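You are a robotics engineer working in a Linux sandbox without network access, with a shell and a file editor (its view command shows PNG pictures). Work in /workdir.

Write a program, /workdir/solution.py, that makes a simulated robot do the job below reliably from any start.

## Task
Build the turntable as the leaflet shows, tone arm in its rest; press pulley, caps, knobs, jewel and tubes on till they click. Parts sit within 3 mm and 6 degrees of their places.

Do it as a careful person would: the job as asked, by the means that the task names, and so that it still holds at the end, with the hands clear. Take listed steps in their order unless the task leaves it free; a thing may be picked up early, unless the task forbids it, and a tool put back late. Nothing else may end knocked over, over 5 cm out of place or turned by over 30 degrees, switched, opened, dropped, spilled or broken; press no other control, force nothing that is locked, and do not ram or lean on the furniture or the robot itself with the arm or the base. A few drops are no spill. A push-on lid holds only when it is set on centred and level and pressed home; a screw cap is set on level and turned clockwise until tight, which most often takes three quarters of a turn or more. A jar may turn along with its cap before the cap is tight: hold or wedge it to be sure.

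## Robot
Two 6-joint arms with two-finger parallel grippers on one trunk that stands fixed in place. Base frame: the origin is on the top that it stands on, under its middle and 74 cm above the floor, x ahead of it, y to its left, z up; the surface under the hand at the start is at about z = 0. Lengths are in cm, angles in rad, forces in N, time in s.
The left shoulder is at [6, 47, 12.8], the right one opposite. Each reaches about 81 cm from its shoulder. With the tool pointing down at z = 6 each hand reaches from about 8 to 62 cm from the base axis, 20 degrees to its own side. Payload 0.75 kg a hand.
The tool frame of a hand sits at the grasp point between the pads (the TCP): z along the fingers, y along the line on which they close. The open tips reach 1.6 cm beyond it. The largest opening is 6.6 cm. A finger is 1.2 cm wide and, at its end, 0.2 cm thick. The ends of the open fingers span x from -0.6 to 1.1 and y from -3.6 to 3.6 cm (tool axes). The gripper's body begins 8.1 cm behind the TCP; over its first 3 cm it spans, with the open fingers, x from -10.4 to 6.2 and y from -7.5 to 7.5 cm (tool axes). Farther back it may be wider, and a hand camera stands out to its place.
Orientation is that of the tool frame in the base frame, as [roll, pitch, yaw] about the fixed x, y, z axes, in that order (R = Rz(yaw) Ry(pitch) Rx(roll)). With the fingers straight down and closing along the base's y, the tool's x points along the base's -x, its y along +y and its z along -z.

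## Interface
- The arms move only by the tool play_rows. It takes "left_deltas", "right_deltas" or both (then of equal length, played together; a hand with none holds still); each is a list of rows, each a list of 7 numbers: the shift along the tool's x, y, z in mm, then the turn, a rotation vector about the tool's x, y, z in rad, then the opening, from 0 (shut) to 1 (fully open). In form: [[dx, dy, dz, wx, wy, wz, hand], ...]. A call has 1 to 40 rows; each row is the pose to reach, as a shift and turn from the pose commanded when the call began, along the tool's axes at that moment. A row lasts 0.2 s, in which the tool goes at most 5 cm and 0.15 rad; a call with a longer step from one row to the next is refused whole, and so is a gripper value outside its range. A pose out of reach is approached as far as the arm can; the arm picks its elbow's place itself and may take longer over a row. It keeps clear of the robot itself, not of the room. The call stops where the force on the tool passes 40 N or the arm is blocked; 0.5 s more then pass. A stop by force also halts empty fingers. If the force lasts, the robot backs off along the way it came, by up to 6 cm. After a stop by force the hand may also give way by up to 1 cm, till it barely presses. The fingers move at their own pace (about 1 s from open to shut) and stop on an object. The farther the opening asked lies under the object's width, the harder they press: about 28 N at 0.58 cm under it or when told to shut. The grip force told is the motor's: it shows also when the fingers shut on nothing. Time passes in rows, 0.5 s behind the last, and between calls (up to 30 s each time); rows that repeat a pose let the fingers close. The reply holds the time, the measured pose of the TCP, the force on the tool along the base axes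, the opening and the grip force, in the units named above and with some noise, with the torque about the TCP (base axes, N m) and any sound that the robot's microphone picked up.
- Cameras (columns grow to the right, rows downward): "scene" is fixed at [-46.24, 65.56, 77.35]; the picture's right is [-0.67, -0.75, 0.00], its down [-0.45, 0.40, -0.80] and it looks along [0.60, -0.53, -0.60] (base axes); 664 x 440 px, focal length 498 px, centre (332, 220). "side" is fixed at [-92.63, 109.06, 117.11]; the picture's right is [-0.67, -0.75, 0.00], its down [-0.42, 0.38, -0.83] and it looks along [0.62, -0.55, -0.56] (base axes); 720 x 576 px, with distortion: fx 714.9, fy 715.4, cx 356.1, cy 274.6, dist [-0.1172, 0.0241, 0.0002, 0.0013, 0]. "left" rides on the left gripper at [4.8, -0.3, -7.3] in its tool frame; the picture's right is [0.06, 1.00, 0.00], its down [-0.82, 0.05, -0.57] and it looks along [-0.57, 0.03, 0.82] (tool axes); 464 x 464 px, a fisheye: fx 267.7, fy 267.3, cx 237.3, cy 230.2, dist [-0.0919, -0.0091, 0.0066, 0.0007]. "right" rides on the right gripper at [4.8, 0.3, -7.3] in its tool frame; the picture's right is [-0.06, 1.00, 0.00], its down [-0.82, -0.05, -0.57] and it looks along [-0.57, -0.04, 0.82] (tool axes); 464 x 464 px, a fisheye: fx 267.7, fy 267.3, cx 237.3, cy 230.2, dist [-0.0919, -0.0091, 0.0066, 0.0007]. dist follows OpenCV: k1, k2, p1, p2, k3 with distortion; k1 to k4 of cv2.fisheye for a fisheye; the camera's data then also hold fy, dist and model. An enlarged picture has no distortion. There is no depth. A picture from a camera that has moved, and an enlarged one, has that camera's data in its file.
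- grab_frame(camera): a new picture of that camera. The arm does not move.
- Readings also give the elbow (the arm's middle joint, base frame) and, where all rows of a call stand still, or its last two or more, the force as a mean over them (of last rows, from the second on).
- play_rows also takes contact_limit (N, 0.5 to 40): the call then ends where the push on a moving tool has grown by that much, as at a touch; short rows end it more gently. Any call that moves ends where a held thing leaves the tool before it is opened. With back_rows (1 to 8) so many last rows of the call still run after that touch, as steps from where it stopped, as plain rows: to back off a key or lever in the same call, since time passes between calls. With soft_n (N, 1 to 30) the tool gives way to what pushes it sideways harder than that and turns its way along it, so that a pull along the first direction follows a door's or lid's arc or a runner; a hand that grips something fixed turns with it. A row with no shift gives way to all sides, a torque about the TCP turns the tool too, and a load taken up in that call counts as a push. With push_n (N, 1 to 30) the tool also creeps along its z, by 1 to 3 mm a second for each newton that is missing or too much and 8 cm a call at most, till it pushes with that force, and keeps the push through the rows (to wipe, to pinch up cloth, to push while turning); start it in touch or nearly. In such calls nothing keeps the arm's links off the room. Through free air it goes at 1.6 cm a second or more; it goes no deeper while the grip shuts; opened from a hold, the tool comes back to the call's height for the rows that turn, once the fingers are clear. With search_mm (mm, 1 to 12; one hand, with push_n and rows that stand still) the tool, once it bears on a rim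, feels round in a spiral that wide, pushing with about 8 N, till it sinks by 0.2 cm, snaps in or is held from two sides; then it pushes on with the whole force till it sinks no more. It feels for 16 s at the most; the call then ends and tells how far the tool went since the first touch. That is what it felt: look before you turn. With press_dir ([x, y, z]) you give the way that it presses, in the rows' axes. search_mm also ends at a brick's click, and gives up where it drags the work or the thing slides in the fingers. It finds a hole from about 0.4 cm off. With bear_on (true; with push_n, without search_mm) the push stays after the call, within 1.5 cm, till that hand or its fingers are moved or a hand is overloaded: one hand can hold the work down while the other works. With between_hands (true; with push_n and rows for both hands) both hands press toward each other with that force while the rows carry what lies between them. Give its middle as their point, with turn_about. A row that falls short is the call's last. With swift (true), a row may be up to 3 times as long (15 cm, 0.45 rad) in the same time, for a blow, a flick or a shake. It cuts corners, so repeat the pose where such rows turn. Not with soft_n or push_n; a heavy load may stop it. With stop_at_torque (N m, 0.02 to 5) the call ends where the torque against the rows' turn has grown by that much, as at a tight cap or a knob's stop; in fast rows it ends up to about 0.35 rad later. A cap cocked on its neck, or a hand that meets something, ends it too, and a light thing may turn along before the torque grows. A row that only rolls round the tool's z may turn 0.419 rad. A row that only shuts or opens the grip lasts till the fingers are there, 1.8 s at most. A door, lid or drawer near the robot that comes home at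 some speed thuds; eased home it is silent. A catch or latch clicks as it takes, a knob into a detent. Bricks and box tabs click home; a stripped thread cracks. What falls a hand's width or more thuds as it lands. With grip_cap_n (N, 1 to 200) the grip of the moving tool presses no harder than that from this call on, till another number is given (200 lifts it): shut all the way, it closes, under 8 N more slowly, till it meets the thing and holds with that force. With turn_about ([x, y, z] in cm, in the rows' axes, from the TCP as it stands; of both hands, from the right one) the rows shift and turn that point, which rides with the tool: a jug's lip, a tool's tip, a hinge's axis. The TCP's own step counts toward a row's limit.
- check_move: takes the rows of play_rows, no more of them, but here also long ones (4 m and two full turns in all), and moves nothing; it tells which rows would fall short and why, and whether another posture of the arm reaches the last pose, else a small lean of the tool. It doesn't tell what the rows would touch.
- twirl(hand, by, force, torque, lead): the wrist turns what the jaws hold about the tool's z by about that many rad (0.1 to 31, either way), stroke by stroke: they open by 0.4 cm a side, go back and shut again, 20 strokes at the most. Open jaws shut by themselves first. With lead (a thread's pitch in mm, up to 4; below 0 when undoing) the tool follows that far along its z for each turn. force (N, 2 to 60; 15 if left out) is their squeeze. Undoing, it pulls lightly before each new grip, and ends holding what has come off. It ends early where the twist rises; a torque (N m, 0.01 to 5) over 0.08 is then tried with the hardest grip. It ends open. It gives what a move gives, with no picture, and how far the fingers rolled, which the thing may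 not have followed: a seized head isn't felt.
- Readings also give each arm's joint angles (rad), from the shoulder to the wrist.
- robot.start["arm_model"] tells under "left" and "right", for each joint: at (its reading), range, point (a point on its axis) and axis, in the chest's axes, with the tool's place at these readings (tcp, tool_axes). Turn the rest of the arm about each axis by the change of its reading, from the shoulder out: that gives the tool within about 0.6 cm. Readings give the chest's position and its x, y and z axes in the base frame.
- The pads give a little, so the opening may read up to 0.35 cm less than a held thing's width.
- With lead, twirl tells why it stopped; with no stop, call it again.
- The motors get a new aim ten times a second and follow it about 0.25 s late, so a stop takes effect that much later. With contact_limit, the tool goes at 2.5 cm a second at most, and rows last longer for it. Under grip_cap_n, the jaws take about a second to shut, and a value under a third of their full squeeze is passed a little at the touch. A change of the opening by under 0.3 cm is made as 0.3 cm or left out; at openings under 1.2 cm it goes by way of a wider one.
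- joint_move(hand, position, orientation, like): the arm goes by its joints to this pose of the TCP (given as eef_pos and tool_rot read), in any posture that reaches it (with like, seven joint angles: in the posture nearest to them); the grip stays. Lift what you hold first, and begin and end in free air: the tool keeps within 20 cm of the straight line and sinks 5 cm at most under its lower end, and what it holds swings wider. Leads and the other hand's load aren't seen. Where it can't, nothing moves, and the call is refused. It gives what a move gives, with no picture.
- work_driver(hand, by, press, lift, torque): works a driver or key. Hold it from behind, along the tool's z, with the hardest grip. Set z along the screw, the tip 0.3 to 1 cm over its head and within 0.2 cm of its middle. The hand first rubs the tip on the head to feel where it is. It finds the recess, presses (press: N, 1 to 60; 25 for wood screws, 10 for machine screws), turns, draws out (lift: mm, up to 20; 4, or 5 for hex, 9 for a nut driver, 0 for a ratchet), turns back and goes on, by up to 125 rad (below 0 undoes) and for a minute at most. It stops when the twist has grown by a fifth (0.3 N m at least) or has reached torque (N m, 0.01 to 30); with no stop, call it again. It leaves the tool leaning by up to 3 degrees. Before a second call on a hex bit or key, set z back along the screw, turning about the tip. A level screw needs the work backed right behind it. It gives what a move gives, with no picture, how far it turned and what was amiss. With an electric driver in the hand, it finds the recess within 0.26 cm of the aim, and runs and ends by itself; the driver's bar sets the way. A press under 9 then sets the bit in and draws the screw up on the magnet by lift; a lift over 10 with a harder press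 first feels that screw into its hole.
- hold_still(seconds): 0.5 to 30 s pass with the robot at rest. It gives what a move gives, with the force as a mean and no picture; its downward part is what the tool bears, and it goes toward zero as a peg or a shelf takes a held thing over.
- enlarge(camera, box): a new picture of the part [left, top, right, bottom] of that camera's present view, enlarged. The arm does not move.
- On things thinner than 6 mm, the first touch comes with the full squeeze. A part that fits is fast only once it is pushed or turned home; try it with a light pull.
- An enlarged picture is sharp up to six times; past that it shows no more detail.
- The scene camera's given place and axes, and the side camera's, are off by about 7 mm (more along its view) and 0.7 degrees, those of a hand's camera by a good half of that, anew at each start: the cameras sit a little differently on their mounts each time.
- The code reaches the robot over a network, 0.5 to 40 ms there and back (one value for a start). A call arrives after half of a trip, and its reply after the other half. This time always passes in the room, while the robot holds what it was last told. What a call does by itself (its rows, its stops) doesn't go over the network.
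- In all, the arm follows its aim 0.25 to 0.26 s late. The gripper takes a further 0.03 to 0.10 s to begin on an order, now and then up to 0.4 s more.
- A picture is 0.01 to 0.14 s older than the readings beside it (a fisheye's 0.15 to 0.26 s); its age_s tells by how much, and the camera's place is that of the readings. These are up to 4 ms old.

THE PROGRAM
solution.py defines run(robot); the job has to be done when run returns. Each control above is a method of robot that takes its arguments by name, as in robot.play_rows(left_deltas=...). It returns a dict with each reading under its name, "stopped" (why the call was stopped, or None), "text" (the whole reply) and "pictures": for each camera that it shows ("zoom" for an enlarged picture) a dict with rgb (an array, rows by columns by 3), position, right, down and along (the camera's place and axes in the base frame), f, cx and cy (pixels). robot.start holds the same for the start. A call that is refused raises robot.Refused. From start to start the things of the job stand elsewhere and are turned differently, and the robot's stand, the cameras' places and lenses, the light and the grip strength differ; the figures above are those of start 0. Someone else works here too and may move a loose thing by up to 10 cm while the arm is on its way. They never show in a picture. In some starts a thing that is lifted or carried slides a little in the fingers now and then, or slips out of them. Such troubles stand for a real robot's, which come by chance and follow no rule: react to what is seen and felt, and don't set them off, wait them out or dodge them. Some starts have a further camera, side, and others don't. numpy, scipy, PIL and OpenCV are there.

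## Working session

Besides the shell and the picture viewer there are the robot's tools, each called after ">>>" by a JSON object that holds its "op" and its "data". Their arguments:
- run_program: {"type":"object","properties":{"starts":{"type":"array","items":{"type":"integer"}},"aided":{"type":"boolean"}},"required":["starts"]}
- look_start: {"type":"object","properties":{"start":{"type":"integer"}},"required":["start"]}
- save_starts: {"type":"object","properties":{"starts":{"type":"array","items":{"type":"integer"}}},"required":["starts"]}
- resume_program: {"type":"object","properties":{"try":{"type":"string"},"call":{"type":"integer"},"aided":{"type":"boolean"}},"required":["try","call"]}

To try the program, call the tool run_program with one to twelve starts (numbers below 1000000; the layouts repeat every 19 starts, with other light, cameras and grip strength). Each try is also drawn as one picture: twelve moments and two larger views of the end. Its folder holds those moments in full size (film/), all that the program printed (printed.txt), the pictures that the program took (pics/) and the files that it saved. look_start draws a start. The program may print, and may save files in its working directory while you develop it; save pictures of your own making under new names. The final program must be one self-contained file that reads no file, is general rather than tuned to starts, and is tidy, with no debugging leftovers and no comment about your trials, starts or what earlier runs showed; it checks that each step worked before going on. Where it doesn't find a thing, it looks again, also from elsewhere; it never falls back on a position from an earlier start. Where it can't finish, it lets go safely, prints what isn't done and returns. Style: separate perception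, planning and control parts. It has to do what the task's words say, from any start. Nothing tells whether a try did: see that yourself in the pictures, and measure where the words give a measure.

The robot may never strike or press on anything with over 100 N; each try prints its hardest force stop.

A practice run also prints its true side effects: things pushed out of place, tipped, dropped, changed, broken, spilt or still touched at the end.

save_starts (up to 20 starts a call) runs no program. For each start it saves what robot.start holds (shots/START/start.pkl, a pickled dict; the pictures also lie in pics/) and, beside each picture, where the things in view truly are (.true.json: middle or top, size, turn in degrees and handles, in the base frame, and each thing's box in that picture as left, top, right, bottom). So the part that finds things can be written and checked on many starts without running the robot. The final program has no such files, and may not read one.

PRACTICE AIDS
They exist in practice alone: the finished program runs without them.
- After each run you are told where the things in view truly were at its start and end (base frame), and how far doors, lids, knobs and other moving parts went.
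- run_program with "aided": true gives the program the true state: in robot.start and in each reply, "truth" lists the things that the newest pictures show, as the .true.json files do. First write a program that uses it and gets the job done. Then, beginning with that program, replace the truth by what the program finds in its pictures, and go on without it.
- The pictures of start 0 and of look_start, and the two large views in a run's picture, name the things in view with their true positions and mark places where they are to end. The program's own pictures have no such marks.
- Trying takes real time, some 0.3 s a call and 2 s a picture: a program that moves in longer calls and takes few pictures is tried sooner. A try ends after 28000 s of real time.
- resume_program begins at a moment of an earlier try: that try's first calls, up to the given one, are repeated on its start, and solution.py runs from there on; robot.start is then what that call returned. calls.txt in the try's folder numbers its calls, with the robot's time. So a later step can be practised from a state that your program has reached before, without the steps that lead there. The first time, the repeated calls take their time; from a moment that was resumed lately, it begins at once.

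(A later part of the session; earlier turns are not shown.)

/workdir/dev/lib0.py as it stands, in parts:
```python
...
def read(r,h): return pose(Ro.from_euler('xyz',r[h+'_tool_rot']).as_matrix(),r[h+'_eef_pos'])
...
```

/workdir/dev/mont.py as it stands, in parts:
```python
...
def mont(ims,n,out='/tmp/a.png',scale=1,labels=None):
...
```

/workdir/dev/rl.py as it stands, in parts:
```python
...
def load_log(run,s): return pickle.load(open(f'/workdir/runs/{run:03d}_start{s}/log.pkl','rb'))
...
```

```bash
cd /workdir && cat src/30_picture.py src/38_view.py
```

```text
# =============================================================================
# Perception: pictures, and fitting known shapes to their edges
# =============================================================================

PIXEL_ORIGIN = -0.5
FISHEYE_RADIUS = 250.0
EDGE_NOISE, EDGE_HALF = 1.5, 5.0     # slopes of colour that count as no edge, and as half a clear one


def values_at(image, pixels):
    """An image's values at an array of pixels with two leading dimensions."""
    return cv2.remap(image, np.asarray(pixels, np.float32), None, cv2.INTER_LINEAR, borderMode=cv2.BORDER_REPLICATE)


class Picture:
    """One picture with its lens. Points are given in the camera's frame (right, down, along)."""

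    def __init__(self, data):
        self.rgb = np.asarray(data["rgb"], np.float32)
        self.size = np.array(self.rgb.shape[1::-1])
        self.focal = np.array([data["f"], data.get("fy", data["f"])])
        self.centre = np.array([data["cx"], data["cy"]]) + PIXEL_ORIGIN
        self.fisheye = np.array(data["dist"]) if data.get("model") == "fisheye" else None
        self.smooth = cv2.GaussianBlur(self.rgb, (0, 0), 0.9)
        self.evened = self.smooth * np.float32(np.clip(140 / (np.percentile(self.rgb, 75) + 1), 0.8, 2.2))
        self._edge_maps = {}

    def project(self, points):
        if self.fisheye is None:
            return points[..., :2] / np.maximum(points[..., 2:], 1e-3) * self.focal + self.centre
        radial = np.linalg.norm(points[..., :2], axis=-1, keepdims=True) + 1e-12
        return points[..., :2] / radial * self.bend(np.arctan2(radial, points[..., 2:])) * self.focal + self.centre

    def bend(self, angle):
        k, a = self.fisheye, angle * angle
        return angle * (1 + a * (k[0] + a * (k[1] + a * (k[2] + a * k[3]))))

    def rays(self, pixels):
        """Unit directions through the given pixels."""
        flat = (np.asarray(pixels, float) - self.centre) / self.focal
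        if self.fisheye is None:
            return unit(np.concatenate([flat, np.ones_like(flat[..., :1])], -1))
        table = np.linspace(0, 1.6, 400)
        angle = np.interp(np.linalg.norm(flat, axis=-1, keepdims=True), self.bend(table), table)
        return np.concatenate([unit(flat) * np.sin(angle), np.cos(angle)], -1)

    def grid(self, stride=1):
        """Unit directions through every `stride`-th pixel."""
        u, v = (np.arange(0, size, stride) + (stride - 1) / 2 for size in self.size)
        return self.rays(np.stack(np.meshgrid(u, v), -1))

    def shows(self, points, margin=3.0):
        pixels = self.project(points)
        inside = np.all((pixels > margin) & (pixels < self.size - 1 - margin), -1) & (points[..., 2] > 0.5)
        if self.fisheye is not None:
            inside &= np.linalg.norm(pixels - self.centre, axis=-1) < FISHEYE_RADIUS - margin
        return inside

    def scale(self, point):
        """Pixels per cm at a point."""
        return self.focal[0] / (np.linalg.norm(point) if self.fisheye is not None else max(point[2], 1.0))

    def trace(self, points, tangents):
        """Pixels of edge points, and the edges' normals in the picture."""
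        pixels = self.project(points)
        along = unit(self.project(points + 1e-3 * tangents) - pixels)
        return pixels, np.stack([-along[..., 1], along[..., 0]], -1)

    def find_edges(self, pixels, normals, reach):
        """For each point, the offset along its normal of the likeliest edge, and that edge's clarity (0 to 1)."""
        steps = np.arange(-reach - 1.5, reach + 1.51, 0.5)
        across = pixels[:, None] + steps[:, None] * normals[:, None]
        aside = np.stack([normals[:, 1], -normals[:, 0]], 1)[:, None] * 1.5
        left, middle, right = (values_at(self.evened, across + side * aside) for side in (-1, 0, 1))
        profile = (left + middle + right) / 3
        slope = np.linalg.norm(profile[:, 2:] - profile[:, :-2], axis=2)
        askew = np.linalg.norm(right - left, axis=2)[:, 2:-2] / 3
        before, here, after = slope[:, :-2], slope[:, 1:-1], slope[:, 2:]
        strength = np.maximum(here - 1.5 * askew - EDGE_NOISE, 0) * ((here >= before) & (here > after))
        clarity = strength / (strength + EDGE_HALF)
        best = np.argmax(clarity * np.exp(-0.8 * (steps[2:-2] / reach) ** 2), axis=1)
        before, here, after, clarity = (a[np.arange(len(best)), best] for a in (before, here, after, clarity))
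        fine = 0.25 * (before - after) / np.minimum(before - 2 * here + after, -1e-6)
        return steps[2:-2][best] + np.clip(fine, -0.25, 0.25), clarity

    def edge_maps(self, slack):
        """For each of eight edge directions, how clearly such an edge lies within `slack` pixels of each pixel."""
        if slack not in self._edge_maps:
            gx, gy = (cv2.Sobel(self.evened, cv2.CV_32F, *order, scale=1 / 8) for order in ((1, 0), (0, 1)))
            xx, xy, yy = (gx * gx).sum(2), (gx * gy).sum(2), (gy * gy).sum(2)
            maps = []
            for angle in np.arange(8) * math.pi / 8:
                c, s = math.cos(angle), math.sin(angle)
                across, along = (np.sqrt(np.maximum(a * a * xx + 2 * a * b * xy + b * b * yy, 0))
                                 for a, b in ((c, s), (-s, c)))
                strength = np.maximum(across - 1.5 * along - EDGE_NOISE, 0)
                clarity = cv2.dilate(strength / (strength + EDGE_HALF), np.ones((2 * slack + 1,) * 2))
                maps.append(cv2.GaussianBlur(clarity, (0, 0), 0.5 + 0.5 * slack))
            self._edge_maps[slack] = maps
        return self._edge_maps[slack]


def showing(picture, T, points, screens):
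    """Which points of a thing that stands at T are in the picture and not behind the screens.

    `screens` lists (solids, pose) of other things that may stand in the way.
    """
    keep = picture.shows(apply(T, points))
    for others, at in screens:
        keep[keep] = ~hidden_by(others, inverse(at)[:3, 3], apply(inverse(at) @ T, points[keep]))
    return keep


def edges_in(picture, solids, T, screens=(), pitch=4.0, most=900):
    """The edge points and tangents of `solids` (in their own frame) that show when they stand at T."""
    nearest = min((apply(T, solid.centre) for solid in solids), key=np.linalg.norm)
    points, tangents = visible_edges(solids, inverse(T)[:3, 3], max(pitch / picture.scale(nearest), 0.02))
    keep = np.flatnonzero(showing(picture, T, points, screens))
    keep = keep[np.unique(np.linspace(0, len(keep) - 1, min(most, len(keep))).astype(int))]
    return points[keep], tangents[keep]


def sweep(picture, solids, T, reach, screens=(), slack=1, marks=()):
    """Slide the outline of `solids` over the picture by up to `reach` pixels. Returns the best score and pose.

    `marks` pairs further points of the solids with maps that tell how well each pixel suits them.
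    """
    points, tangents = edges_in(picture, solids, T, screens, most=300)
    if len(points) < 10:
        return 0.0, T
    pixels, normals = picture.trace(apply(T, points), tangents @ T[:3, :3].T)
    bins = np.round(np.arctan2(normals[:, 1], normals[:, 0]) * 8 / math.pi).astype(int) % 8
    maps, reach = picture.edge_maps(slack), int(reach)
    scores = summed_windows([maps[k] for k in bins], pixels, reach)
    if marks:
        spots, suits = zip(*marks)
        scores = (scores + summed_windows(suits, picture.project(apply(T, spots)), reach)) / 2
    v, u = np.unravel_index(np.argmax(scores), scores.shape)
    middle = pixels.mean(0)
    turn = turn_between(*picture.rays([middle, middle + [u - reach, v - reach]]))
    return float(scores[v, u]), pose(rotation=turn) @ T


def summed_windows(maps, pixels, reach):
    """The mean of the square windows about each pixel in its map."""
    total, side = np.zeros((2 * reach + 1,) * 2, np.float32), 2 * reach + 1
    for image, (u, v) in zip(maps, np.round(pixels).astype(int) - reach):
        window = image[max(v, 0):max(v + side, 0), max(u, 0):max(u + side, 0)]
        total[max(-v, 0):, max(-u, 0):][:window.shape[0], :window.shape[1]] += window
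    return total / len(pixels)


@dataclass
class Fit:
    pose: np.ndarray          # of the thing, in the camera's frame
    information: np.ndarray   # what the edges alone tell about nudges of that pose
    support: float            # how clearly the expected edges were found, 0 to 1
    count: int                # edge points that were looked for


def fit_edges(pictures, solids, start, prior, screens=(), reaches=(8, 5, 3, 2, 2), expected=None):
    """Move `solids` from pose `start` till their edges lie on those of the pictures (all from one viewpoint).

    `prior` is the information matrix that holds the pose near `expected`.
    """
    T, expected = start, start if expected is None else expected
    information, support, count = np.zeros((6, 6)), 0.0, 0
    for reach in reaches:
        found = []
        for picture in pictures:
            points, tangents = edges_in(picture, solids, T, screens)
            if len(points) > 5:
                pixels, normals = picture.trace(apply(T, points), tangents @ T[:3, :3].T)
                offsets, clarity = picture.find_edges(pixels, normals, reach)
                found.append((picture, points, normals, (pixels * normals).sum(1) + offsets, clarity))
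        if not found:
            return Fit(T, np.zeros((6, 6)), 0.0, 0)

        def misses(at):
            return np.concatenate([(p.project(apply(at, points)) * normals).sum(1) - levels
                                   for p, points, normals, levels, _ in found])

        clarity = np.concatenate([entry[4] for entry in found])
        miss = misses(T)
        slopes = np.stack([(misses(nudged(T, step)) - miss) / 1e-4 for step in 1e-4 * np.eye(6)], 1)
        pull, step = difference(expected, T), np.zeros(6)
        for width in (0.6 * reach, 0.4 * reach, 0.3 * reach, 0.25 * reach):
            weights = clarity ** 2 / (1 + ((miss + slopes @ step) / width) ** 2) ** 2 / (0.75 * reach) ** 2
            information = slopes.T @ (weights[:, None] * slopes)
            step = np.linalg.solve(information + prior, prior @ pull - slopes.T @ (weights * miss))
        T = nudged(T, step)
        support, count = float(np.mean(clarity * np.exp(-((miss + slopes @ step) / 1.2) ** 2))), len(miss)
    return Fit(T, information, support, count)


# =============================================================================
# Perception: what a hand camera sees of the table
# =============================================================================

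TABLE_SPREAD = np.array([0.1, 0.1, 0.7], np.float32)     # how far the table's hue strays from place to place


def hue(rgb):
    """Red and blue against green, and the brightness, all on a log scale."""
    level = np.log(rgb + 6.0)
    return np.stack([level[..., 0] - level[..., 1], level[..., 2] - level[..., 1], level.mean(-1)], -1)


def disc(radius):
    return cv2.getStructuringElement(cv2.MORPH_ELLIPSE, (2 * int(radius) + 1,) * 2)


def widened(mask, radius):
    return cv2.dilate(mask.astype(np.uint8), disc(radius)) > 0


def plane_hits(eye, rays, height=0.0):
    """Where rays meet a level plane; those that do not are cut off far away."""
    return eye + rays * ((height - eye[2]) / np.minimum(rays[..., 2:], -0.02))


def inside(points, area, margin=0.0):
    (x0, x1), (y0, y1) = area
    x, y = points[..., 0], points[..., 1]
    return (x > x0 + margin) & (x < x1 - margin) & (y > y0 + margin) & (y < y1 - margin)


class View:
    """The full picture of a hand's camera, with the arm's readings at that time."""

    def __init__(self, model, read, opening, picture):
        self.model, self.read, self.opening, self.picture = model, read, opening, picture

    @property
    def side(self):
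        return self.model.side

    @property
    def camera(self):
        return self.model.camera_at(self.read)

    @property
    def hand(self):
        """The hand, as a screen in the camera's way."""
        return fingers(round(self.opening, 2)) + HAND_BODY[:1], inverse(self.model.camera)

    def screens(self, solids):
        """The hand and some solids of the base frame, as screens."""
        return [self.hand, (solids, inverse(self.camera))]

    def table_hits(self, stride=1, height=0.0):
        """The points of the table behind a grid of pixels."""
        camera = self.camera
        return plane_hits(camera[:3, 3], self.picture.grid(stride) @ camera[:3, :3].T, height)

    def covered(self, solids, margin):
        """The pixels where any of the solids (in the base frame) show, widened by `margin` pixels."""
        hits = self.table_hits(2)
        mask = hidden_by(solids, self.camera[:3, 3], hits.reshape(-1, 3)).reshape(hits.shape[:2])
        return widened(cv2.resize(mask.astype(np.uint8) * 255, tuple(self.picture.size)) > 127, margin)

    def clear(self):
        """The pixels that look past the hand."""
        solids, at = self.hand
        return self.picture.shows(10 * self.picture.grid(), 0.0) & ~self.covered(moved(solids, self.camera @ at), 7)

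    def table_hue(self):
        """For each pixel, the hue that the bare table has thereabouts."""
        hues = hue(self.picture.smooth)
        bare = self.clear & inside(self.table_hits(), TABLE_AREA, 4.0)
        green = hues[bare & (hues[..., 0] < 0.05) & (hues[..., 1] < -0.08)]
        usual = np.median(green, 0) if len(green) else np.array([-0.15, -0.3, 4.6], np.float32)
        for width in (2.0, 1.0, 0.8):
            near = green[np.linalg.norm((green - usual) / TABLE_SPREAD, axis=1) < width]
            usual = near.mean(0) if len(near) else usual
        local = usual
        for _ in range(2):
            weight = ~widened(~bare | (np.linalg.norm((hues - local) / TABLE_SPREAD, axis=2) > 1), 2)
            weight = np.dstack([weight] * 3).astype(np.float32)
            total, share = (cv2.GaussianBlur(image, (0, 0), 14) for image in (hues * weight, weight))
            local = (total + 0.01 * usual) / (share + 0.01)
        return local

    def hues(self, picture):
        """The hues of the full picture, or of an enlarged part of it, against that of the table."""
        return hue(picture.smooth) - values_at(self.table_hue, self.picture.project(picture.grid()))

    def odd(self):
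        """The pixels that do not look like the bare table."""
        return np.linalg.norm(self.hues(self.picture) / TABLE_SPREAD, axis=2) > 1

    def sample(self, image, points, camera=None):
        """An image of the full picture's size at a grid of points in the base frame; 0 where it shows none."""
        local = apply(inverse(self.camera if camera is None else camera), points)
        pixels = np.where(self.picture.shows(local)[..., None], self.picture.project(local), -10.0)
        return cv2.remap(image.astype(np.float32), pixels.astype(np.float32), None, cv2.INTER_LINEAR)


def level_grid(area, cell, height=0.0):
    """Points of a level plane, in rows along x and columns along y."""
    x, y = (np.arange(low, high, cell) for low, high in area)
    return np.stack(np.broadcast_arrays(x[:, None], y[None, :], height), -1)


def best_placing(votes, grid, pattern, yaws):
    """The score and pose at which `pattern(x, y)` gathers most votes on a level grid."""
    cell = grid[1, 0, 0] - grid[0, 0, 0]
    x, y = np.meshgrid(*[np.arange(-26.0, 26.01, cell)] * 2, indexing="ij")
    placings = []
    for yaw in yaws:
        c, s = math.cos(yaw), math.sin(yaw)
        scores = cv2.filter2D(votes, -1, pattern(x * c + y * s, y * c - x * s), borderType=cv2.BORDER_CONSTANT)
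        best = np.unravel_index(np.argmax(scores), scores.shape)
        placings.append((scores[best] * cell ** 2, pose(grid[best], rot_z(yaw))))
    return max(placings, key=lambda placing: placing[0])


def sight_fingers(view, pictures):
    """Where the fingertips show: the tool's pose in the camera's frame."""
    solids, expected = fingers(round(view.opening, 2))[:2], inverse(view.model.camera)
    start = sweep(pictures[0], solids, expected, 0.9 * pictures[0].scale(expected[:3, 3]), slack=3)[1]
    start = pose(start[:3, 3], expected[:3, :3])
    return fit_edges(pictures, solids, start, firmness(0.35, 0.35), reaches=(12, 8, 5, 3, 2, 2), expected=expected)


def on_table(plinth):
    """A sighted pose of the plinth, set level on the table."""
    return pose((*plinth[:2, 3], DECK_HEIGHT), rot_z(yaw_of(plinth)))


def sight_plinth(view, solids, plinth, doubt, screens=()):
    """Fit the plinth near the pose `plinth`, which may be off by `doubt` cm."""
    picture, screens = view.picture, [view.hand, *screens]
    expected = inverse(view.camera) @ plinth
    pixels = doubt * picture.scale(expected[:3, 3])
    starts = [expected @ pose(rotation=rot_z(turn)) for turn in np.radians([0, -3, 3, -6, 6]) if abs(turn) < 0.04 * doubt]
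    swept = sorted((sweep(picture, solids, start, pixels, screens, slack=3) for start in starts), key=lambda s: -s[0])
    fits = [fit_edges([picture], solids, start, firmness(doubt, 1.5 * doubt), screens, (10, 8, 6, 4, 3, 2, 2))
            for _, start in swept[:2]]
    return max(fits, key=lambda fit: fit.support)


def sight_seat(view, solids, plinth, seat, screens):
    """Fit the plinth from close by, where it is already known within a few millimetres. Returns its pose and the fit."""
    local = pose((*seat.place, 0.0))
    solids, back = moved(solids, inverse(local)), inverse(view.camera)
    expected = back @ plinth @ local
    prior = in_axes(back[:3, :3], firmness((0.7, 0.7, 0.15), (0.3, 0.3, 1.5)))
    start = sweep(view.picture, solids, expected, 1.2 * view.picture.scale(expected[:3, 3]), screens, slack=3)[1]
    fits = [fit_edges([view.picture], solids, at, prior, screens, (10, 7, 5, 3, 2, 2), expected) for at in (start, expected)]
    fit = max(fits, key=lambda fit: fit.support)
    return view.camera @ fit.pose @ inverse(local), fit


def discover_plinth(view, solids):
    """Look for the plinth's wooden deck anywhere on the table. Returns the best fit."""
    def deck(x, y):
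        out = np.maximum(np.abs(x) - 17, np.abs(y) - 11)
        return (out < 0) - 0.5 * ((out > 0) & (out < 4))

    grid = level_grid(((-6.0, 66.0), (-50.0, 50.0)), 0.5, DECK_HEIGHT)
    wood = np.where(view.hues(view.picture)[..., 0] > 0.45, 1.0, -1.0 * ~view.odd)
    at = best_placing(view.sample(wood * view.clear, grid), grid, deck, np.radians(np.arange(0, 180, 4)))[1]
    return max((sight_plinth(view, solids, at @ pose(rotation=rot_z(turn)), 3.0) for turn in (0, math.pi)),
               key=lambda fit: fit.support)


def map_table(world, views):
    """Sets how far the table reaches and where the leaflet stands, from where these views show bare table."""
    def stand_foot(x, y):
        beside = np.maximum(-x, np.abs(y) - 21)
        return (x < 6) * ((beside < 0) - 1.0 * ((beside > 0) & (beside < 3)))

    grid = level_grid(TABLE_AREA, 0.5)
    bare, odd = np.zeros(grid.shape[:2], bool), np.zeros(grid.shape[:2], bool)
    for view in views:
        steep = unit(view.camera[:3, 3] - grid)[..., 2] > 0.45
        open_to_view = view.clear & ~view.covered(world.things(), 4)
        bare |= steep & (view.sample(open_to_view & ~view.odd, grid) > 0.9)
        odd |= steep & (view.sample(open_to_view & view.odd, grid) > 0.9)
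    bare = cv2.morphologyEx(bare.astype(np.uint8), cv2.MORPH_OPEN, disc(3)) > 0
    world.table = tuple((min(low, seen.min(initial=0.0)), max(high, seen.max(initial=0.0)))
                        for (low, high), seen in zip(SAFE_AREA, grid[bare].T))
    votes = np.where(bare, -1.0, odd) * inside(grid, ((38.0, world.table[0][1] - 2), world.table[1]))
    score, at = best_placing(votes.astype(np.float32), grid, stand_foot, np.radians(np.arange(-12, 12.1, 1.0)))
    if score > 280:
        world.stand = LEAFLET_STAND.moved(at)
```

```bash
cd /workdir && cat src/39_parts.py src/70_scout.py src/35_calibration.py; cat dev/hooks.py dev/rl.py dev/build.sh dev/mont.py
```

```text
# =============================================================================
# Perception: telling the parts apart
# =============================================================================

UPRIGHT, LYING, UPSIDE_DOWN = np.eye(3), rot_y(math.pi / 2), rot_y(math.pi)


def resting(kind, rotation, place):
    """The pose of a part so turned that rests on the level of `place`, with its middle above that point."""
    offset = rotation @ kind.centre
    return pose(place - [offset[0], offset[1], (kind.points @ rotation[2]).min()], rotation)


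def settled(kind, T):
    """A sighted pose, levelled to the nearest way in which the part can rest."""
    axis = T[:3, 2]
    if abs(axis[2]) > 0.7:
        rotation = turn_between(axis, UP * np.sign(axis[2])) @ T[:3, :3]
    else:
        rotation = rot_z(math.atan2(axis[1], axis[0])) @ LYING
        if kind.turns:
            rotation = rotation @ rot_z(math.pi / 2 * round(yaw_of(rotation.T @ T[:3, :3]) / (math.pi / 2)))
    return pose(apply(T, kind.centre) - rotation @ kind.centre, rotation)


def postures(kind, tumbled):
    """The ways a part may lie: as it comes in the kit, or also as it may after a fall."""
    def headings(count, span):
        return [rot_z(span * k / count) for k in range(count)]

    count = 12 * round(kind.extent / 1.7) if kind.turns else 1
    standing = headings(count, 2 * math.pi / max(kind.turns, 1))
    lying = [turn @ LYING for turn in headings(24, 2 * math.pi)]
    if tumbled:
        return standing + lying + [turn @ UPSIDE_DOWN for turn in standing]
    return lying if kind is TUBE else standing


@dataclass
class Sighting:
    part: Part
    edges: float       # how well the outline, the colours and the bare ground about it bear it out, each 0 to 1
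    colours: float
    ground: float

    @property
    def score(self):
        return self.edges ** 0.5 * self.colours ** 0.3 * self.ground ** 0.2


class Closeup:
    """An enlarged part of a view, in which parts are looked for. `others` are solids that may hide them."""

    def __init__(self, view, picture, others):
        self.view, self.picture, self.screens = view, picture, view.screens(others)
        self.camera = view.camera
        self.hues = view.hues(picture)
        self._suits = {}

    def suits(self, paint):
        """How well each pixel suits a paint, 0 to 1."""
        if paint not in self._suits:
            middle, spread = PAINTS[paint]
            away = (((self.hues - np.float32(middle)) / np.float32(spread)) ** 2).sum(2)
            self._suits[paint] = 1 / (1 + (away / 6) ** 2)
        return self._suits[paint]

    def marks(self, kind, T):
        """The part's painted points that show when it is at T in the camera's frame, with their paints."""
        shown = ~hidden_by(kind.solids, inverse(T)[:3, 3], kind.painted)
        shown &= showing(self.picture, T, kind.painted, self.screens)
        return [(kind.painted[i], kind.paints[i]) for i in np.flatnonzero(shown)]

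    def lay(self, kind, rotation, through, level):
        """The pose of a part resting on `level` whose middle shows in line with the point `through`."""
        eye = self.camera[:3, 3]
        height = apply(resting(kind, rotation, UP * level), kind.centre)[2]
        place = plane_hits(eye, unit(through - eye), height)
        return resting(kind, rotation, np.array([place[0], place[1], level]))

    def try_out(self, kind, rotation, through, level, reach):
        """Slides one posture over the picture within `reach` cm. Returns the score and where it suits best."""
        T = inverse(self.camera) @ self.lay(kind, rotation, through, level)
        marks = [(point, self.suits(paint)) for point, paint in self.marks(kind, T)]
        score, T = sweep(self.picture, kind.solids, T, reach * self.picture.scale(T[:3, 3]), self.screens, 3, marks)
        return score, Part(kind, self.lay(kind, rotation, apply(self.camera @ T, kind.centre), level))

    def refine(self, part):
        """Fits a resting part closely and judges the fit."""
        kind, back = part.kind, inverse(self.camera)
        prior = in_axes(back[:3, :3], firmness((0.6, 0.6, 0.15), (0.7, 0.7, 8.0)))
        fit = fit_edges([self.picture], kind.solids, back @ part.pose, prior, self.screens, (12, 8, 5, 3, 2))
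        whole = len(edges_in(self.picture, kind.solids, fit.pose)[0])
        in_picture = self.picture.shows(apply(fit.pose, kind.points)).mean() * fit.count / max(whole, 1)
        marks = self.marks(kind, fit.pose)
        colours = np.mean([self.value(self.suits(paint), apply(fit.pose, point)) for point, paint in marks] or [0.0])
        return Sighting(Part(kind, settled(kind, self.camera @ fit.pose)), fit.support * min(1.0, in_picture / 0.6),
                        float(colours), self.ground_about(kind, fit.pose))

    def value(self, image, point):
        u, v = np.round(self.picture.project(point)).astype(int)
        return image[v, u]

    def ground_about(self, kind, T):
        """The share of bare ground in a ring round the part's outline."""
        outline = np.zeros(self.hues.shape[:2], np.uint8)
        for solid in kind.solids:
            corners = self.picture.project(apply(T, solid.surface(0.4)))
            cv2.fillConvexPoly(outline, cv2.convexHull(corners.clip(-2000, 2000).astype(np.int32)), 1)
        away = cv2.distanceTransform(1 - outline, cv2.DIST_L2, 3) / self.picture.scale(T[:3, 3])
        ring = np.argwhere((away > 0.2) & (away < 0.45))[::7]
        points = self.picture.rays(ring[:, ::-1]) * (np.linalg.norm(T[:3, 3]) + 3.0)
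        v, u = ring[showing(self.picture, np.eye(4), points, self.screens)].T
        return float(np.maximum(self.suits("table"), self.suits("wood"))[v, u].mean()) if len(v) else 0.0

    def recognise(self, kinds, through, reach, levels=(0.0,), tumbled=False):
        """The sightings of parts of these kinds about the point `through`, the likeliest first."""
        tries = [self.try_out(kind, rotation, through, level, reach)
                 for kind in kinds for level in levels for rotation in postures(kind, tumbled)]
        chosen = []
        for _, part in sorted(tries, key=lambda entry: -entry[0]):
            if len(chosen) < 7 and sum(other.kind is part.kind for other in chosen) < (5 if len(kinds) == 1 else 3):
                chosen.append(part)
        return sorted(map(self.refine, chosen), key=lambda sighting: -sighting.score)


@dataclass
class Spot:
    """Something in a view that is not bare table and not a known thing."""
    point: np.ndarray
    radius: float
    whole: bool        # it lies free of the picture's rim and of the known things


def unexplained_spots(view, world, others):
    """`others` are the solids that are known to stand about."""
    hits = view.table_hits(height=1.0)
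    eye = view.camera[:3, 3]
    searched = view.clear & inside(hits, world.table, 2.5) & ~view.covered(others, 4)
    searched &= unit(eye - hits)[..., 2] > 0.55
    odd = cv2.morphologyEx((view.odd & searched).astype(np.uint8), cv2.MORPH_OPEN, disc(1))
    count, labels = cv2.connectedComponents(cv2.morphologyEx(odd, cv2.MORPH_CLOSE, disc(3)))
    rim, spots = widened(~searched, 2), []
    for label in range(1, count):
        patch = labels == label
        rays = unit(hits[patch] - eye)
        middle = plane_hits(eye, unit(rays.mean(0)), 1.0)
        distance = np.linalg.norm(middle - eye)
        radius = np.linalg.norm(rays - unit(middle - eye), axis=1).max() * distance
        inner = cv2.distanceTransform((patch & ~rim).astype(np.uint8), cv2.DIST_L2, 3) * distance / view.picture.focal[0]
        if inner.max() > 0.45 and radius < 13:
            spots.append(Spot(middle, radius, not (patch & rim).any()))
    return spots


def sight_held(view, kind, grip):
    """Fit a held part near `grip`, its pose in the tool's frame. Returns that pose anew, and the fit."""
    to_camera = inverse(view.model.camera)
    prior = in_axes(to_camera[:3, :3], firmness((0.2, 0.08, 0.12), (1.0, 2.5, 1.0)))
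    fit = fit_edges([view.picture], kind.solids, to_camera @ grip, prior, [view.hand], (8, 6, 4, 3, 2, 2))
    return view.model.camera @ fit.pose, fit


# =============================================================================
# Control: looking round
# =============================================================================

SURE = 0.52     # the score from which a sighting is believed


def believable(fit):
    return fit.support > 0.4 and fit.count > 150


class Scout:
    """Moves the cameras about to find the plinth, calibrate the arms and find the parts."""

    def __init__(self, rig):
        self.rig, self.world = rig, rig.world
        self.calibration = Calibration(rig.models)
        self.last_view = {}

    def look_from(self, side, q):
        self.rig.arms[side].jaws = 1.0
        self.rig.travel(side, q)
        view = self.last_view[side] = self.rig.look(side)
        return view

    def find_plinth(self):
        """Looks over the middle of the table till the plinth shows. Returns that view and the fit."""
        for (x, y), side in itertools.product(((27, 0), (24, 12), (24, -12), (38, 0), (30, 25), (30, -25)), SIDES):
            options = viewpoints(self.rig.obstacles(side), self.rig.models[side].camera, np.array([x, y, DECK_HEIGHT]),
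                                 (40.0,), (0.4, 0.6, 0.2, 0.8), (0,))
            for q, _, _ in itertools.islice(options, 1):
                view = self.look_from(side, q)
                fit = discover_plinth(view, self.world.turntable())
                if believable(fit):
                    self.world.plinth = on_table(view.camera @ fit.pose)
                    return view, fit
        raise Trouble("the plinth is not to be found")

    def calibrate(self):
        """Looks at the plinth in several postures of each arm, and maps the table from the same views."""
        view, fit = self.find_plinth()
        views = [view]
        self.learn(view, fit)
        for side in sorted(SIDES, key=lambda side: side != view.side):
            good = 0
            for q in self.postures_to_calibrate(side):
                view = self.look_from(side, q)
                views.append(view)
                if not good:
                    self.calibration.add_fingers(side, sight_fingers(view, [view.picture]))
                fit = sight_plinth(view, PLINTH, self.world.plinth, 2.0 if good > 1 else 6.0)
                if believable(fit):
                    self.learn(view, fit)
                    good += 1
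                if good == 5:
                    break
            if good < 3:
                raise Trouble(f"the {side} camera does not make out the plinth")
        map_table(self.world, views)
        return views

    def learn(self, view, fit):
        self.calibration.add_plinth(view.side, view.read, fit)
        self.world.plinth = self.calibration.solve(self.world.plinth)

    def postures_to_calibrate(self, side):
        """Yields joint angles that show the plinth, each as unlike those before as can be."""
        options = [q for q, _, _ in viewpoints(self.rig.obstacles(side), self.rig.models[side].camera,
                                               self.world.plinth[:3, 3], (26.0, 36.0), (0.0, 0.2, 0.4, 0.6, 0.8),
                                               (0, 75, -75, 150, -150))]
        taken = []
        for _ in range(min(9, len(options))):
            taken.append(max(options, key=lambda q: min([np.linalg.norm((q - past) * [2, 2, 2, 1, 2, 0.6]) for past in taken]
                                                        or [-abs(q[5]) - q[1]])))
            yield taken[-1]

    def search(self, wanted, about=None, views=()):
        """Looks over the table, first near the point `about`, till no part of the wanted kinds is missing."""
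        rig, coverage, views = self.rig, Coverage(self.world, about), list(views)
        for _ in range(24):
            if not set(wanted) & set(self.world.missing()):
                return True
            choice = coverage.best_view(self.last_view, {side: rig.obstacles(side) for side in SIDES},
                                        {side: rig.scenery(side) for side in SIDES})
            if choice is not None:
                view = self.look_from(*choice)
                unknown = self.examine(view)
                coverage.strike(view, self.in_view(view), unknown)
                if views:
                    views.append(view)
                    map_table(self.world, views)
        return not set(wanted) & set(self.world.missing())

    def in_view(self, view, without=None):
        return self.rig.scenery(view.side, without) + arm_links(view.side, view.model.true_joints(view.read))[:2]

    def examine(self, view):
        """Enlarges what the view shows besides the known things. Returns the spots that remain unknown."""
        unknown = []
        while True:
            spots = [spot for spot in unexplained_spots(view, self.world, self.in_view(view))
                     if all(np.linalg.norm(spot.point - other.point) > 1.0 for other in unknown)]
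            worthwhile = [spot for spot in spots if unit(view.camera[:3, 3] - spot.point)[2] > 0.72]
            if not worthwhile or not self.world.missing():
                return unknown + spots
            spot = min(worthwhile, key=lambda spot: (not spot.whole, np.linalg.norm(spot.point - view.camera[:3, 3])))
            if not self.identify(view, spot):
                unknown.append(spot)

    def identify(self, view, spot):
        closeup = Closeup(view, self.rig.zoom(view, spot.point, spot.radius + 2.5), self.in_view(view))
        kinds = [kind for kind in KINDS if kind.extent < 2.2 * spot.radius + (1.0 if spot.whole else 2.5)]
        sightings = closeup.recognise(kinds, spot.point, min(spot.radius + 1.0, 5.0))
        return bool(sightings) and sightings[0].score > SURE and self.world.take_note(sightings[0].part)


# =============================================================================
# Perception: calibrating the joints' zeros and the hand cameras on the plinth
# =============================================================================

def firmness(shift, turn):
    """The information matrix of a pose known within `shift` cm and `turn` degrees (one value or three each)."""
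    return np.diag(np.concatenate([np.broadcast_to(shift, 3), np.radians(np.broadcast_to(turn, 3))]) ** -2.0)


def in_axes(rotation, information):
    """An information matrix re-expressed in the frame where its own axes are the columns of `rotation`."""
    turn = np.kron(np.eye(2), rotation)
    return turn @ information @ turn.T


def camera_pose(data):
    axes = np.stack([data["right"], data["down"], data["along"]], 1)
    return pose(data["position"], Rotation.from_matrix(axes).as_matrix())


def read_pose(reply, side):
    return pose(reply[f"{side}_eef_pos"], Rotation.from_euler("xyz", reply[f"{side}_tool_rot"]).as_matrix())


class ArmModel:
    """What turns an arm's readings into true poses: the joints' zero errors and the camera's place on the hand."""

    def __init__(self, side, nominal_camera):
        self.side = side
        self.nominal_camera = nominal_camera
        self.set(np.zeros(12))

    def set(self, errors):
        self.errors = errors
        self.camera = nudged(self.nominal_camera, errors[6:])

    def true_joints(self, read):
        return read + self.errors[:6]

    def read_joints(self, true):
        return true - self.errors[:6]

    def camera_at(self, read):
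        return tool_pose(self.side, self.true_joints(read)) @ self.camera


class Calibration:
    """Fits both arms' errors, and the plinth's place, to sightings of the plinth and of the fingertips."""

    SPREAD = np.concatenate([np.radians([1.2, 0.7, 0.8, 2.5, 1.3, 3.5]), [0.35] * 3, np.radians([0.35] * 3)])

    def __init__(self, models):
        self.models = models
        self.plinth_sightings, self.finger_sightings = [], []

    @staticmethod
    def whitener(fit, play, pivot):
        """Scales a fit's miss to standard deviations, given `play` (cm, degrees) of the pose about `pivot`."""
        lever = np.eye(6)
        lever[:3, 3:] = np.cross(fit.pose[:3, 3] - pivot, np.eye(3))
        spread = 6 * np.linalg.inv(fit.information + firmness(20, 40)) + lever @ np.linalg.inv(firmness(*play)) @ lever.T
        return np.linalg.cholesky(np.linalg.inv(spread)).T

    def add_plinth(self, side, read, fit):
        tool = inverse(self.models[side].camera)[:3, 3]
        self.plinth_sightings.append((side, read, fit.pose, self.whitener(fit, (0.07, 0.15), tool)))

    def add_fingers(self, side, fit):
        self.finger_sightings.append((side, fit.pose, self.whitener(fit, (0.03, 0.1), fit.pose[:3, 3])))

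    def solve(self, plinth):
        """Updates the arms' models and returns the plinth's pose."""
        def unpack(x):
            for side, errors in zip(SIDES, x[4:].reshape(2, 12)):
                self.models[side].set(errors * self.SPREAD)
            return pose((x[0], x[1], DECK_HEIGHT + 0.1 * x[3]), rot_z(x[2]))

        def misses(x):
            at = unpack(x)
            seen = [scale @ difference(sighted, inverse(self.models[side].camera_at(read)) @ at)
                    for side, read, sighted, scale in self.plinth_sightings]
            held = [scale @ difference(sighted, inverse(self.models[side].camera))
                    for side, sighted, scale in self.finger_sightings]
            return np.concatenate([x[3:], *seen, *held])

        start = np.concatenate([plinth[:2, 3], [yaw_of(plinth), 0.0],
                                *[self.models[side].errors / self.SPREAD for side in SIDES]])
        return unpack(least_squares(misses, start, loss="soft_l1", f_scale=2.5, max_nfev=12).x)


# ---- development hooks (never in the final program)
import pickle, time, traceback
LOG=[]
def pack(c):
    c=dict(c); c['png']=cv2.imencode('.png',np.asarray(c.pop('rgb'))[...,::-1])[1]; return c
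_pinit=Picture.__init__
def _pinit2(self,data): _pinit(self,data); self.data=data
Picture.__init__=_pinit2
def vdump(view):
    if not hasattr(view,'dump'): view.dump=dict(h=view.side,q=view.read,op=view.opening,c=pack(view.picture.data),nominal=view.model.nominal_camera)
    return dict(view=view.dump,errors=view.model.errors.copy())
def wdump(w): return dict(plinth=w.plinth,stand=w.stand.corners,table=w.table,loose=[(p.kind.name,p.pose) for p in w.loose],filled=[STEPS.index(s) for s in w.filled])
def save(): pickle.dump(LOG,open('log.pkl','wb'))
exec(open('/workdir/dev/sv.py').read())
KN={k.name:k for k in KINDS}
def load_log(run,s): return pickle.load(open(f'/workdir/runs/{run:03d}_start{s}/log.pkl','rb'))
def mkworld(d):
    W=World(); W.plinth=d['plinth']; W.stand=Block(d['stand']); W.table=d['table']; W.loose=[Part(KN[n],p) for n,p in d['loose']]; W.filled=[STEPS[i] for i in d['filled']]; return W
_vc={}
def mkview(l):
    d=l['view']
    if id(d) not in _vc:
        m=ArmModel(d['h'],d['nominal']); _vc[id(d)]=(d,View(m,d['q'],d['op'],load_pic(d['c'])))
    v=_vc[id(d)][1]; v.model.set(l['errors']); return v
def scenery(v,W,without=None):
    o=SIDES[v.side=='left']; return W.furniture()+BASE_PLATES+W.things(without)+whole_arm(o,parking(o))+arm_links(v.side,v.model.true_joints(v.read))[:2]
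def mkclose(l):
    v=mkview(l); W=mkworld(l['world']); return Closeup(v,load_pic(l['zoom']),scenery(v,W)),W
def tdist(s,name,c):
    L=[np.array(t['centre'])-c for t in truths.load(s%19) if name in t['name']]
    return min(L,key=np.linalg.norm) if L else None
#!/bin/bash
# build.sh [extra files...] : concatenates src (and extras) into solution.py
cd /workdir; cat src/*.py "$@" > solution.py; python3 -c "import ast;ast.parse(open('solution.py').read())"
import cv2,numpy as np,glob,sys
def mont(ims,n,out='/tmp/a.png',scale=1,labels=None):
    ims=[cv2.imread(i) if isinstance(i,str) else i for i in ims]
    if scale!=1: ims=[cv2.resize(i,None,fx=scale,fy=scale,interpolation=cv2.INTER_AREA if scale<1 else cv2.INTER_CUBIC) for i in ims]
    ims=[cv2.cvtColor(i,cv2.COLOR_GRAY2BGR) if i.ndim==2 else i.copy() for i in ims]
    if labels:
        for i,l in zip(ims,labels): cv2.putText(i,str(l),(3,14),0,0.45,(0,255,255),1,cv2.LINE_AA)
    H=max(i.shape[0] for i in ims);W=max(i.shape[1] for i in ims)
    ims=[cv2.copyMakeBorder(i,0,H-i.shape[0],0,W-i.shape[1],0) for i in ims]
    while len(ims)%n: ims.append(np.zeros((H,W,3),np.uint8))
    cv2.imwrite(out,np.vstack([np.hstack(ims[i:i+n]) for i in range(0,len(ims),n)]))
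if __name__=='__main__':
    fs=sys.argv[3:]
    mont(fs,int(sys.argv[1]),scale=float(sys.argv[2]),labels=[f.split('/')[-1][:-4] for f in fs])
```

View /workdir/runs/012_start1/film.png

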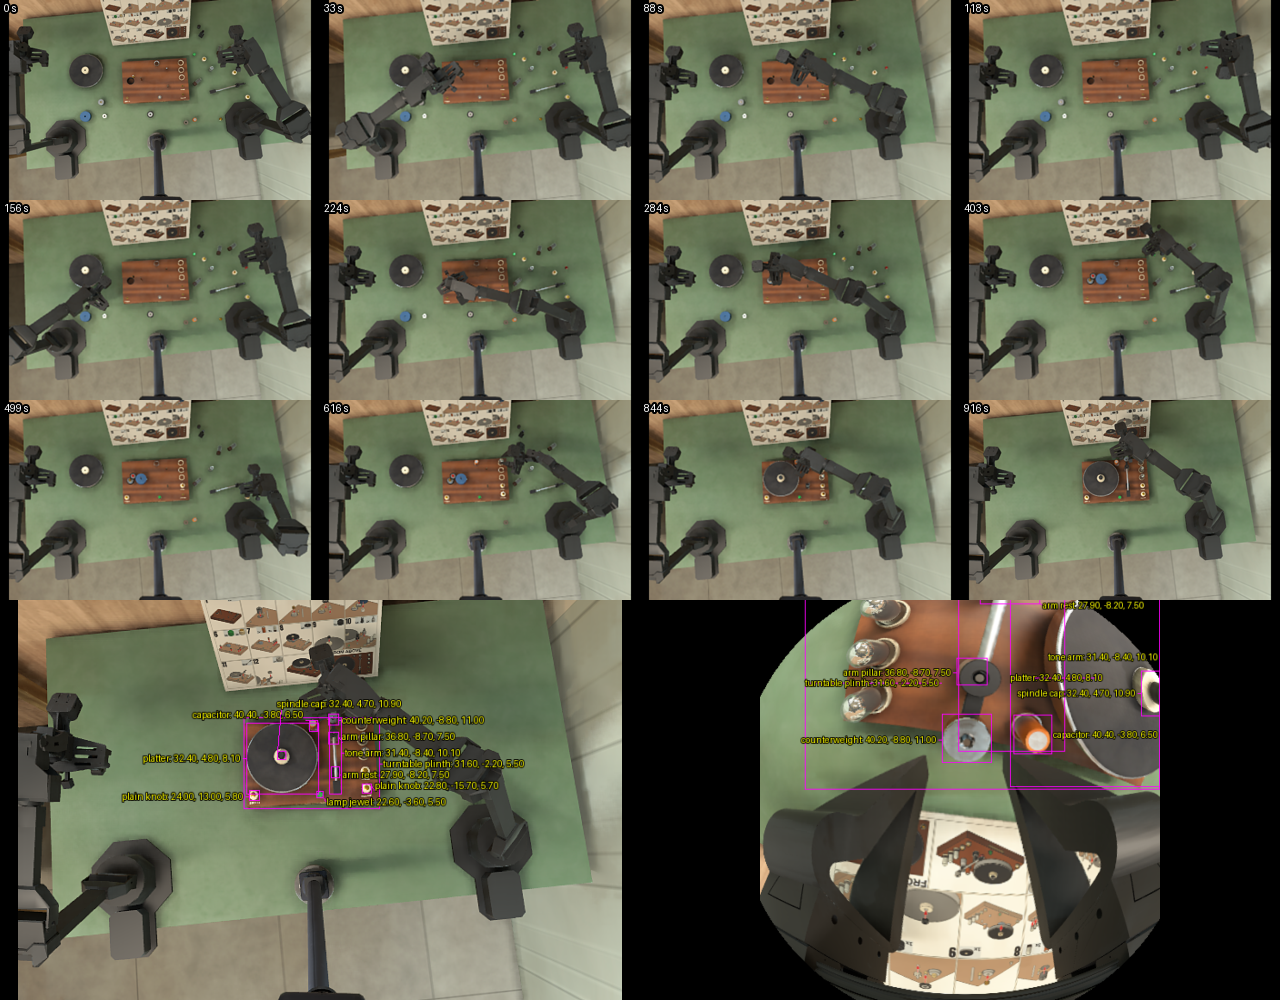

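```bash
cd /workdir && ls runs/012_start1 | head; awk '{print $3}' runs/012_start1/calls.txt | sort | uniq -c | sort -rn | head; head -3 runs/012_start1/calls.txt; grep -n "push_n" runs/012_start1/calls.txt | cut -c1-330 | head -8; cat dev/sv.py
```

```text
calls.txt
film
film.png
log.pkl
pics
printed.txt
solution.py
   1147 s
1 1.1 s joint_move
2 2.1 s joint_move
3 6.3 s play_rows
exec(open('/workdir/dev/ba.py').read())
import json,truths
def load_views(s,run='010'):
    V=pickle.load(open(f'/workdir/runs/{run}_start{s}/log.pkl','rb')); st=pickle.load(open(f'/workdir/shots/{s}/start.pkl','rb'))
    M={h:ArmModel(h,inverse(read_pose(st,h))@camera_pose(st['pictures'][h])) for h in SIDES}
    views=[View(M[v['h']],v['q'],v['op'],load_pic(v['c'])) for v in V]
    for v,w in zip(views,V): v.other=w['other']
    return M,views
def calibrated(s):
    M,V=load_views(s); E,P=pickle.load(open('/workdir/data/cal010.pkl','rb'))[s]
    for h in SIDES: M[h].set(E[h])
    return M,V,P
```

```bash
cd /workdir && cat > /tmp/v1.py <<'E'
exec(open('/workdir/dev/rl.py').read())
L=load_log(12,1)
ims=[];lab=[]
for l in L:
    if l['what'] in('seat','pushed','after') and l['step'] in (1,5,7,12,15):
        im=cv2.imdecode(l['view']['c']['png'],1)[150:350,137:337]
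        ims.append(im);lab.append(l['what']+' '+l['kind'])
mont(ims,6,scale=1.2,labels=lab)
E
python3 /tmp/v1.py
```

```text
(no output)
```

View /tmp/a.png

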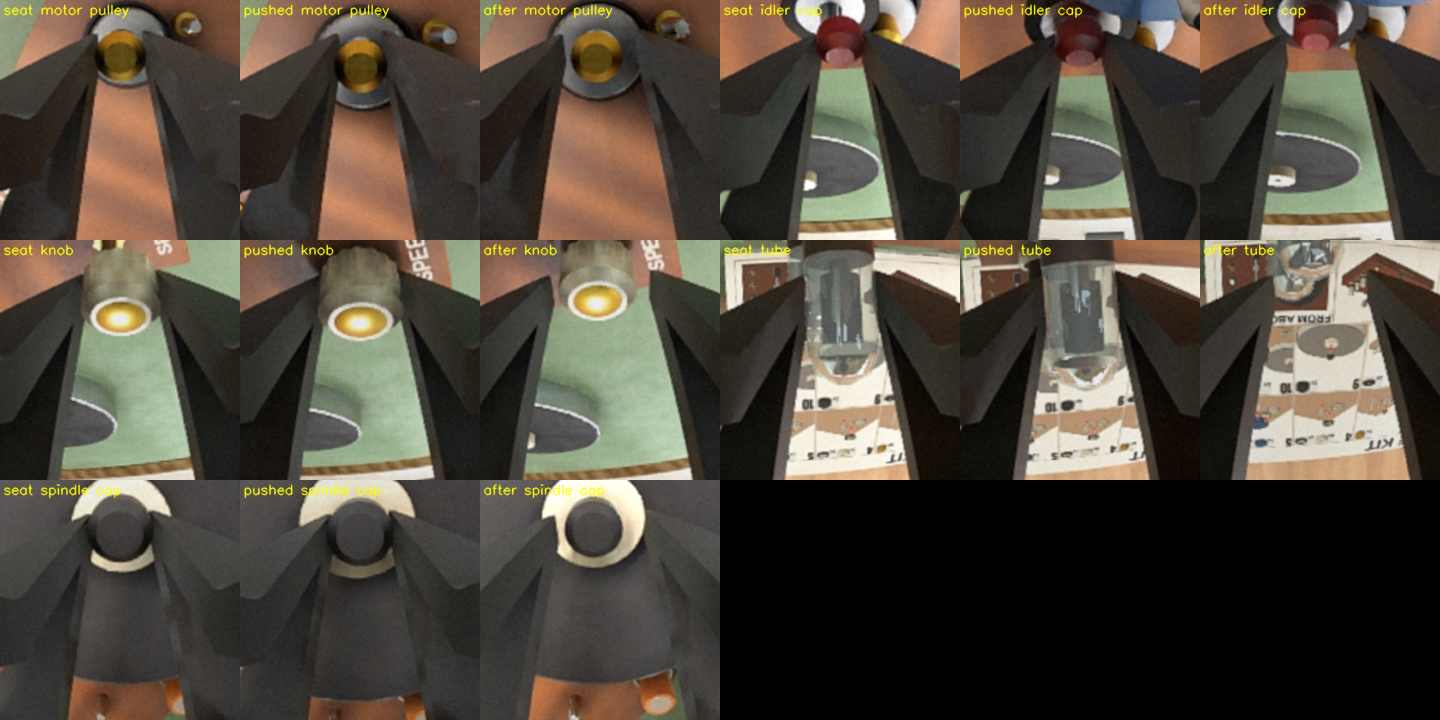

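```bash
cd /workdir && awk '{print $4}' runs/012_start1/calls.txt | sort | uniq -c | sort -rn | head; awk '{printf "%s:%s:%s ", $1,$2,substr($4,1,2)}' runs/012_start1/calls.txt | cut -c1-2600
```

```text
    646 check_move
    357 play_rows
    100 grab_frame
     22 joint_move
     22 enlarge
1:1.1:jo 2:2.1:jo 3:6.3:pl 4:6.3:gr 5:10.1:pl 6:10.1:gr 7:15.0:pl 8:15.0:gr 9:23.8:pl 10:24.5:pl 11:24.5:gr 12:33.4:pl 13:36.5:pl 14:36.5:gr 15:39.5:pl 16:39.5:gr 17:45.2:pl 18:49.4:pl 19:49.4:gr 20:56.6:pl 21:56.6:gr 22:65.7:pl 23:68.8:pl 24:68.8:gr 25:77.7:pl 26:80.8:pl 27:80.8:gr 28:87.7:pl 29:87.7:gr 30:95.5:pl 31:101.1:pl 32:101.1:gr 33:101.4:en 34:102.2:en 35:102.8:en 36:103.4:en 37:104.2:en 38:111.4:pl 39:118.3:pl 40:118.3:gr 41:118.7:en 42:119.3:en 43:119.8:en 44:120.5:en 45:121.2:en 46:121.8:en 47:122.5:en 48:123.1:en 49:123.8:en 50:124.3:en 51:125.0:en 52:126.1:en 53:126.8:en 54:127.5:en 55:128.0:en 56:136.6:pl 57:145.2:pl 58:145.2:gr 59:145.5:en 60:146.1:en 61:147.6:ch 62:147.6:ch 63:147.9:ch 64:147.9:ch 65:155.6:pl 66:155.6:gr 67:158.2:pl 68:159.1:pl 69:160.1:pl 70:160.8:pl 71:164.9:pl 72:164.9:gr 73:166.8:pl 74:167.7:pl 75:168.6:pl 76:169.5:pl 77:172.0:pl 78:173.7:pl 79:173.7:gr 80:175.6:pl 81:176.6:pl 82:177.4:pl 83:178.4:pl 84:180.9:pl 85:183.4:pl 86:185.5:pl 87:185.5:gr 88:186.4:pl 89:188.6:pl 90:189.3:jo 91:190.0:pl 92:190.0:gr 93:190.4:ch 94:190.4:ch 95:190.4:ch 96:190.6:ch 97:190.7:ch 98:190.7:ch 99:190.7:ch 100:190.7:ch 101:190.8:ch 102:191.0:ch 103:191.0:ch 104:191.0:ch 105:191.0:ch 106:191.0:ch 107:191.2:ch 108:191.4:ch 109:191.7:ch 110:191.9:ch 111:192.1:ch 112:196.7:pl 113:200.9:pl 114:200.9:gr 115:203.3:pl 116:204.2:pl 117:205.3:pl 118:206.0:pl 119:213.0:pl 120:213.0:gr 121:215.1:pl 122:216.0:pl 123:216.9:pl 124:217.9:pl 125:220.4:pl 126:222.3:pl 127:224.4:pl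 128:224.4:gr 129:226.2:pl 130:228.3:pl 131:229.0:jo 132:229.7:pl 133:229.7:gr 134:230.2:ch 135:230.2:ch 136:230.2:ch 137:230.2:ch 138:230.2:ch 139:230.2:ch 140:230.3:ch 141:230.3:ch 142:230.5:ch 143:230.8:ch 144:230.8:ch 145:230.8:ch 146:230.9:ch 147:230.9:ch 148:230.9:ch 149:230.9:ch 150:230.9:ch 151:231.2:ch 152:231.4:ch 153:231.4:ch 154:231.4:ch 155:231.5:ch 156:231.5:ch 157:231.5:ch 158:231.5:ch 159:231.5:ch 160:231.8:ch 161:232.0:ch 162:232.0:ch 163:232.0:ch 164:232.0:ch 165:232.0:ch 166:232.0:ch 167:232.1:ch 168:232.1:ch 169:232.3:ch 170:232.5:ch 171:232.5:ch 172:232.5:ch 173:232.5:ch 174:232.6:ch 175:232.6:ch 176:232.6:ch 177:232.6:ch 178:232.8:ch 179:233.0:ch 180:233.2:ch 181:233.4:ch 182:233.6:ch 183:233.8:ch 184:233.9:ch 185:241.6:pl 186:241.6:gr 187:244.0:pl 188:244.9:pl 189:245.8:pl 190:246.7:pl 191:247.8:pl 192:248.6:pl 193:252.8:pl 194:252.8:gr 195:255.2:pl 196:257.7:pl 197:259.2:pl 198:259.2:gr 199:261.1:pl 200:262.0:pl 201:262.9:pl 202:263.8:pl 203:266.3:pl 204:267.8:pl 205:267.8:gr 206:269.6:pl 207:270.5:pl 208:273.2:pl 209:274.7:pl 210:277.4:pl 211:279.5:pl
```

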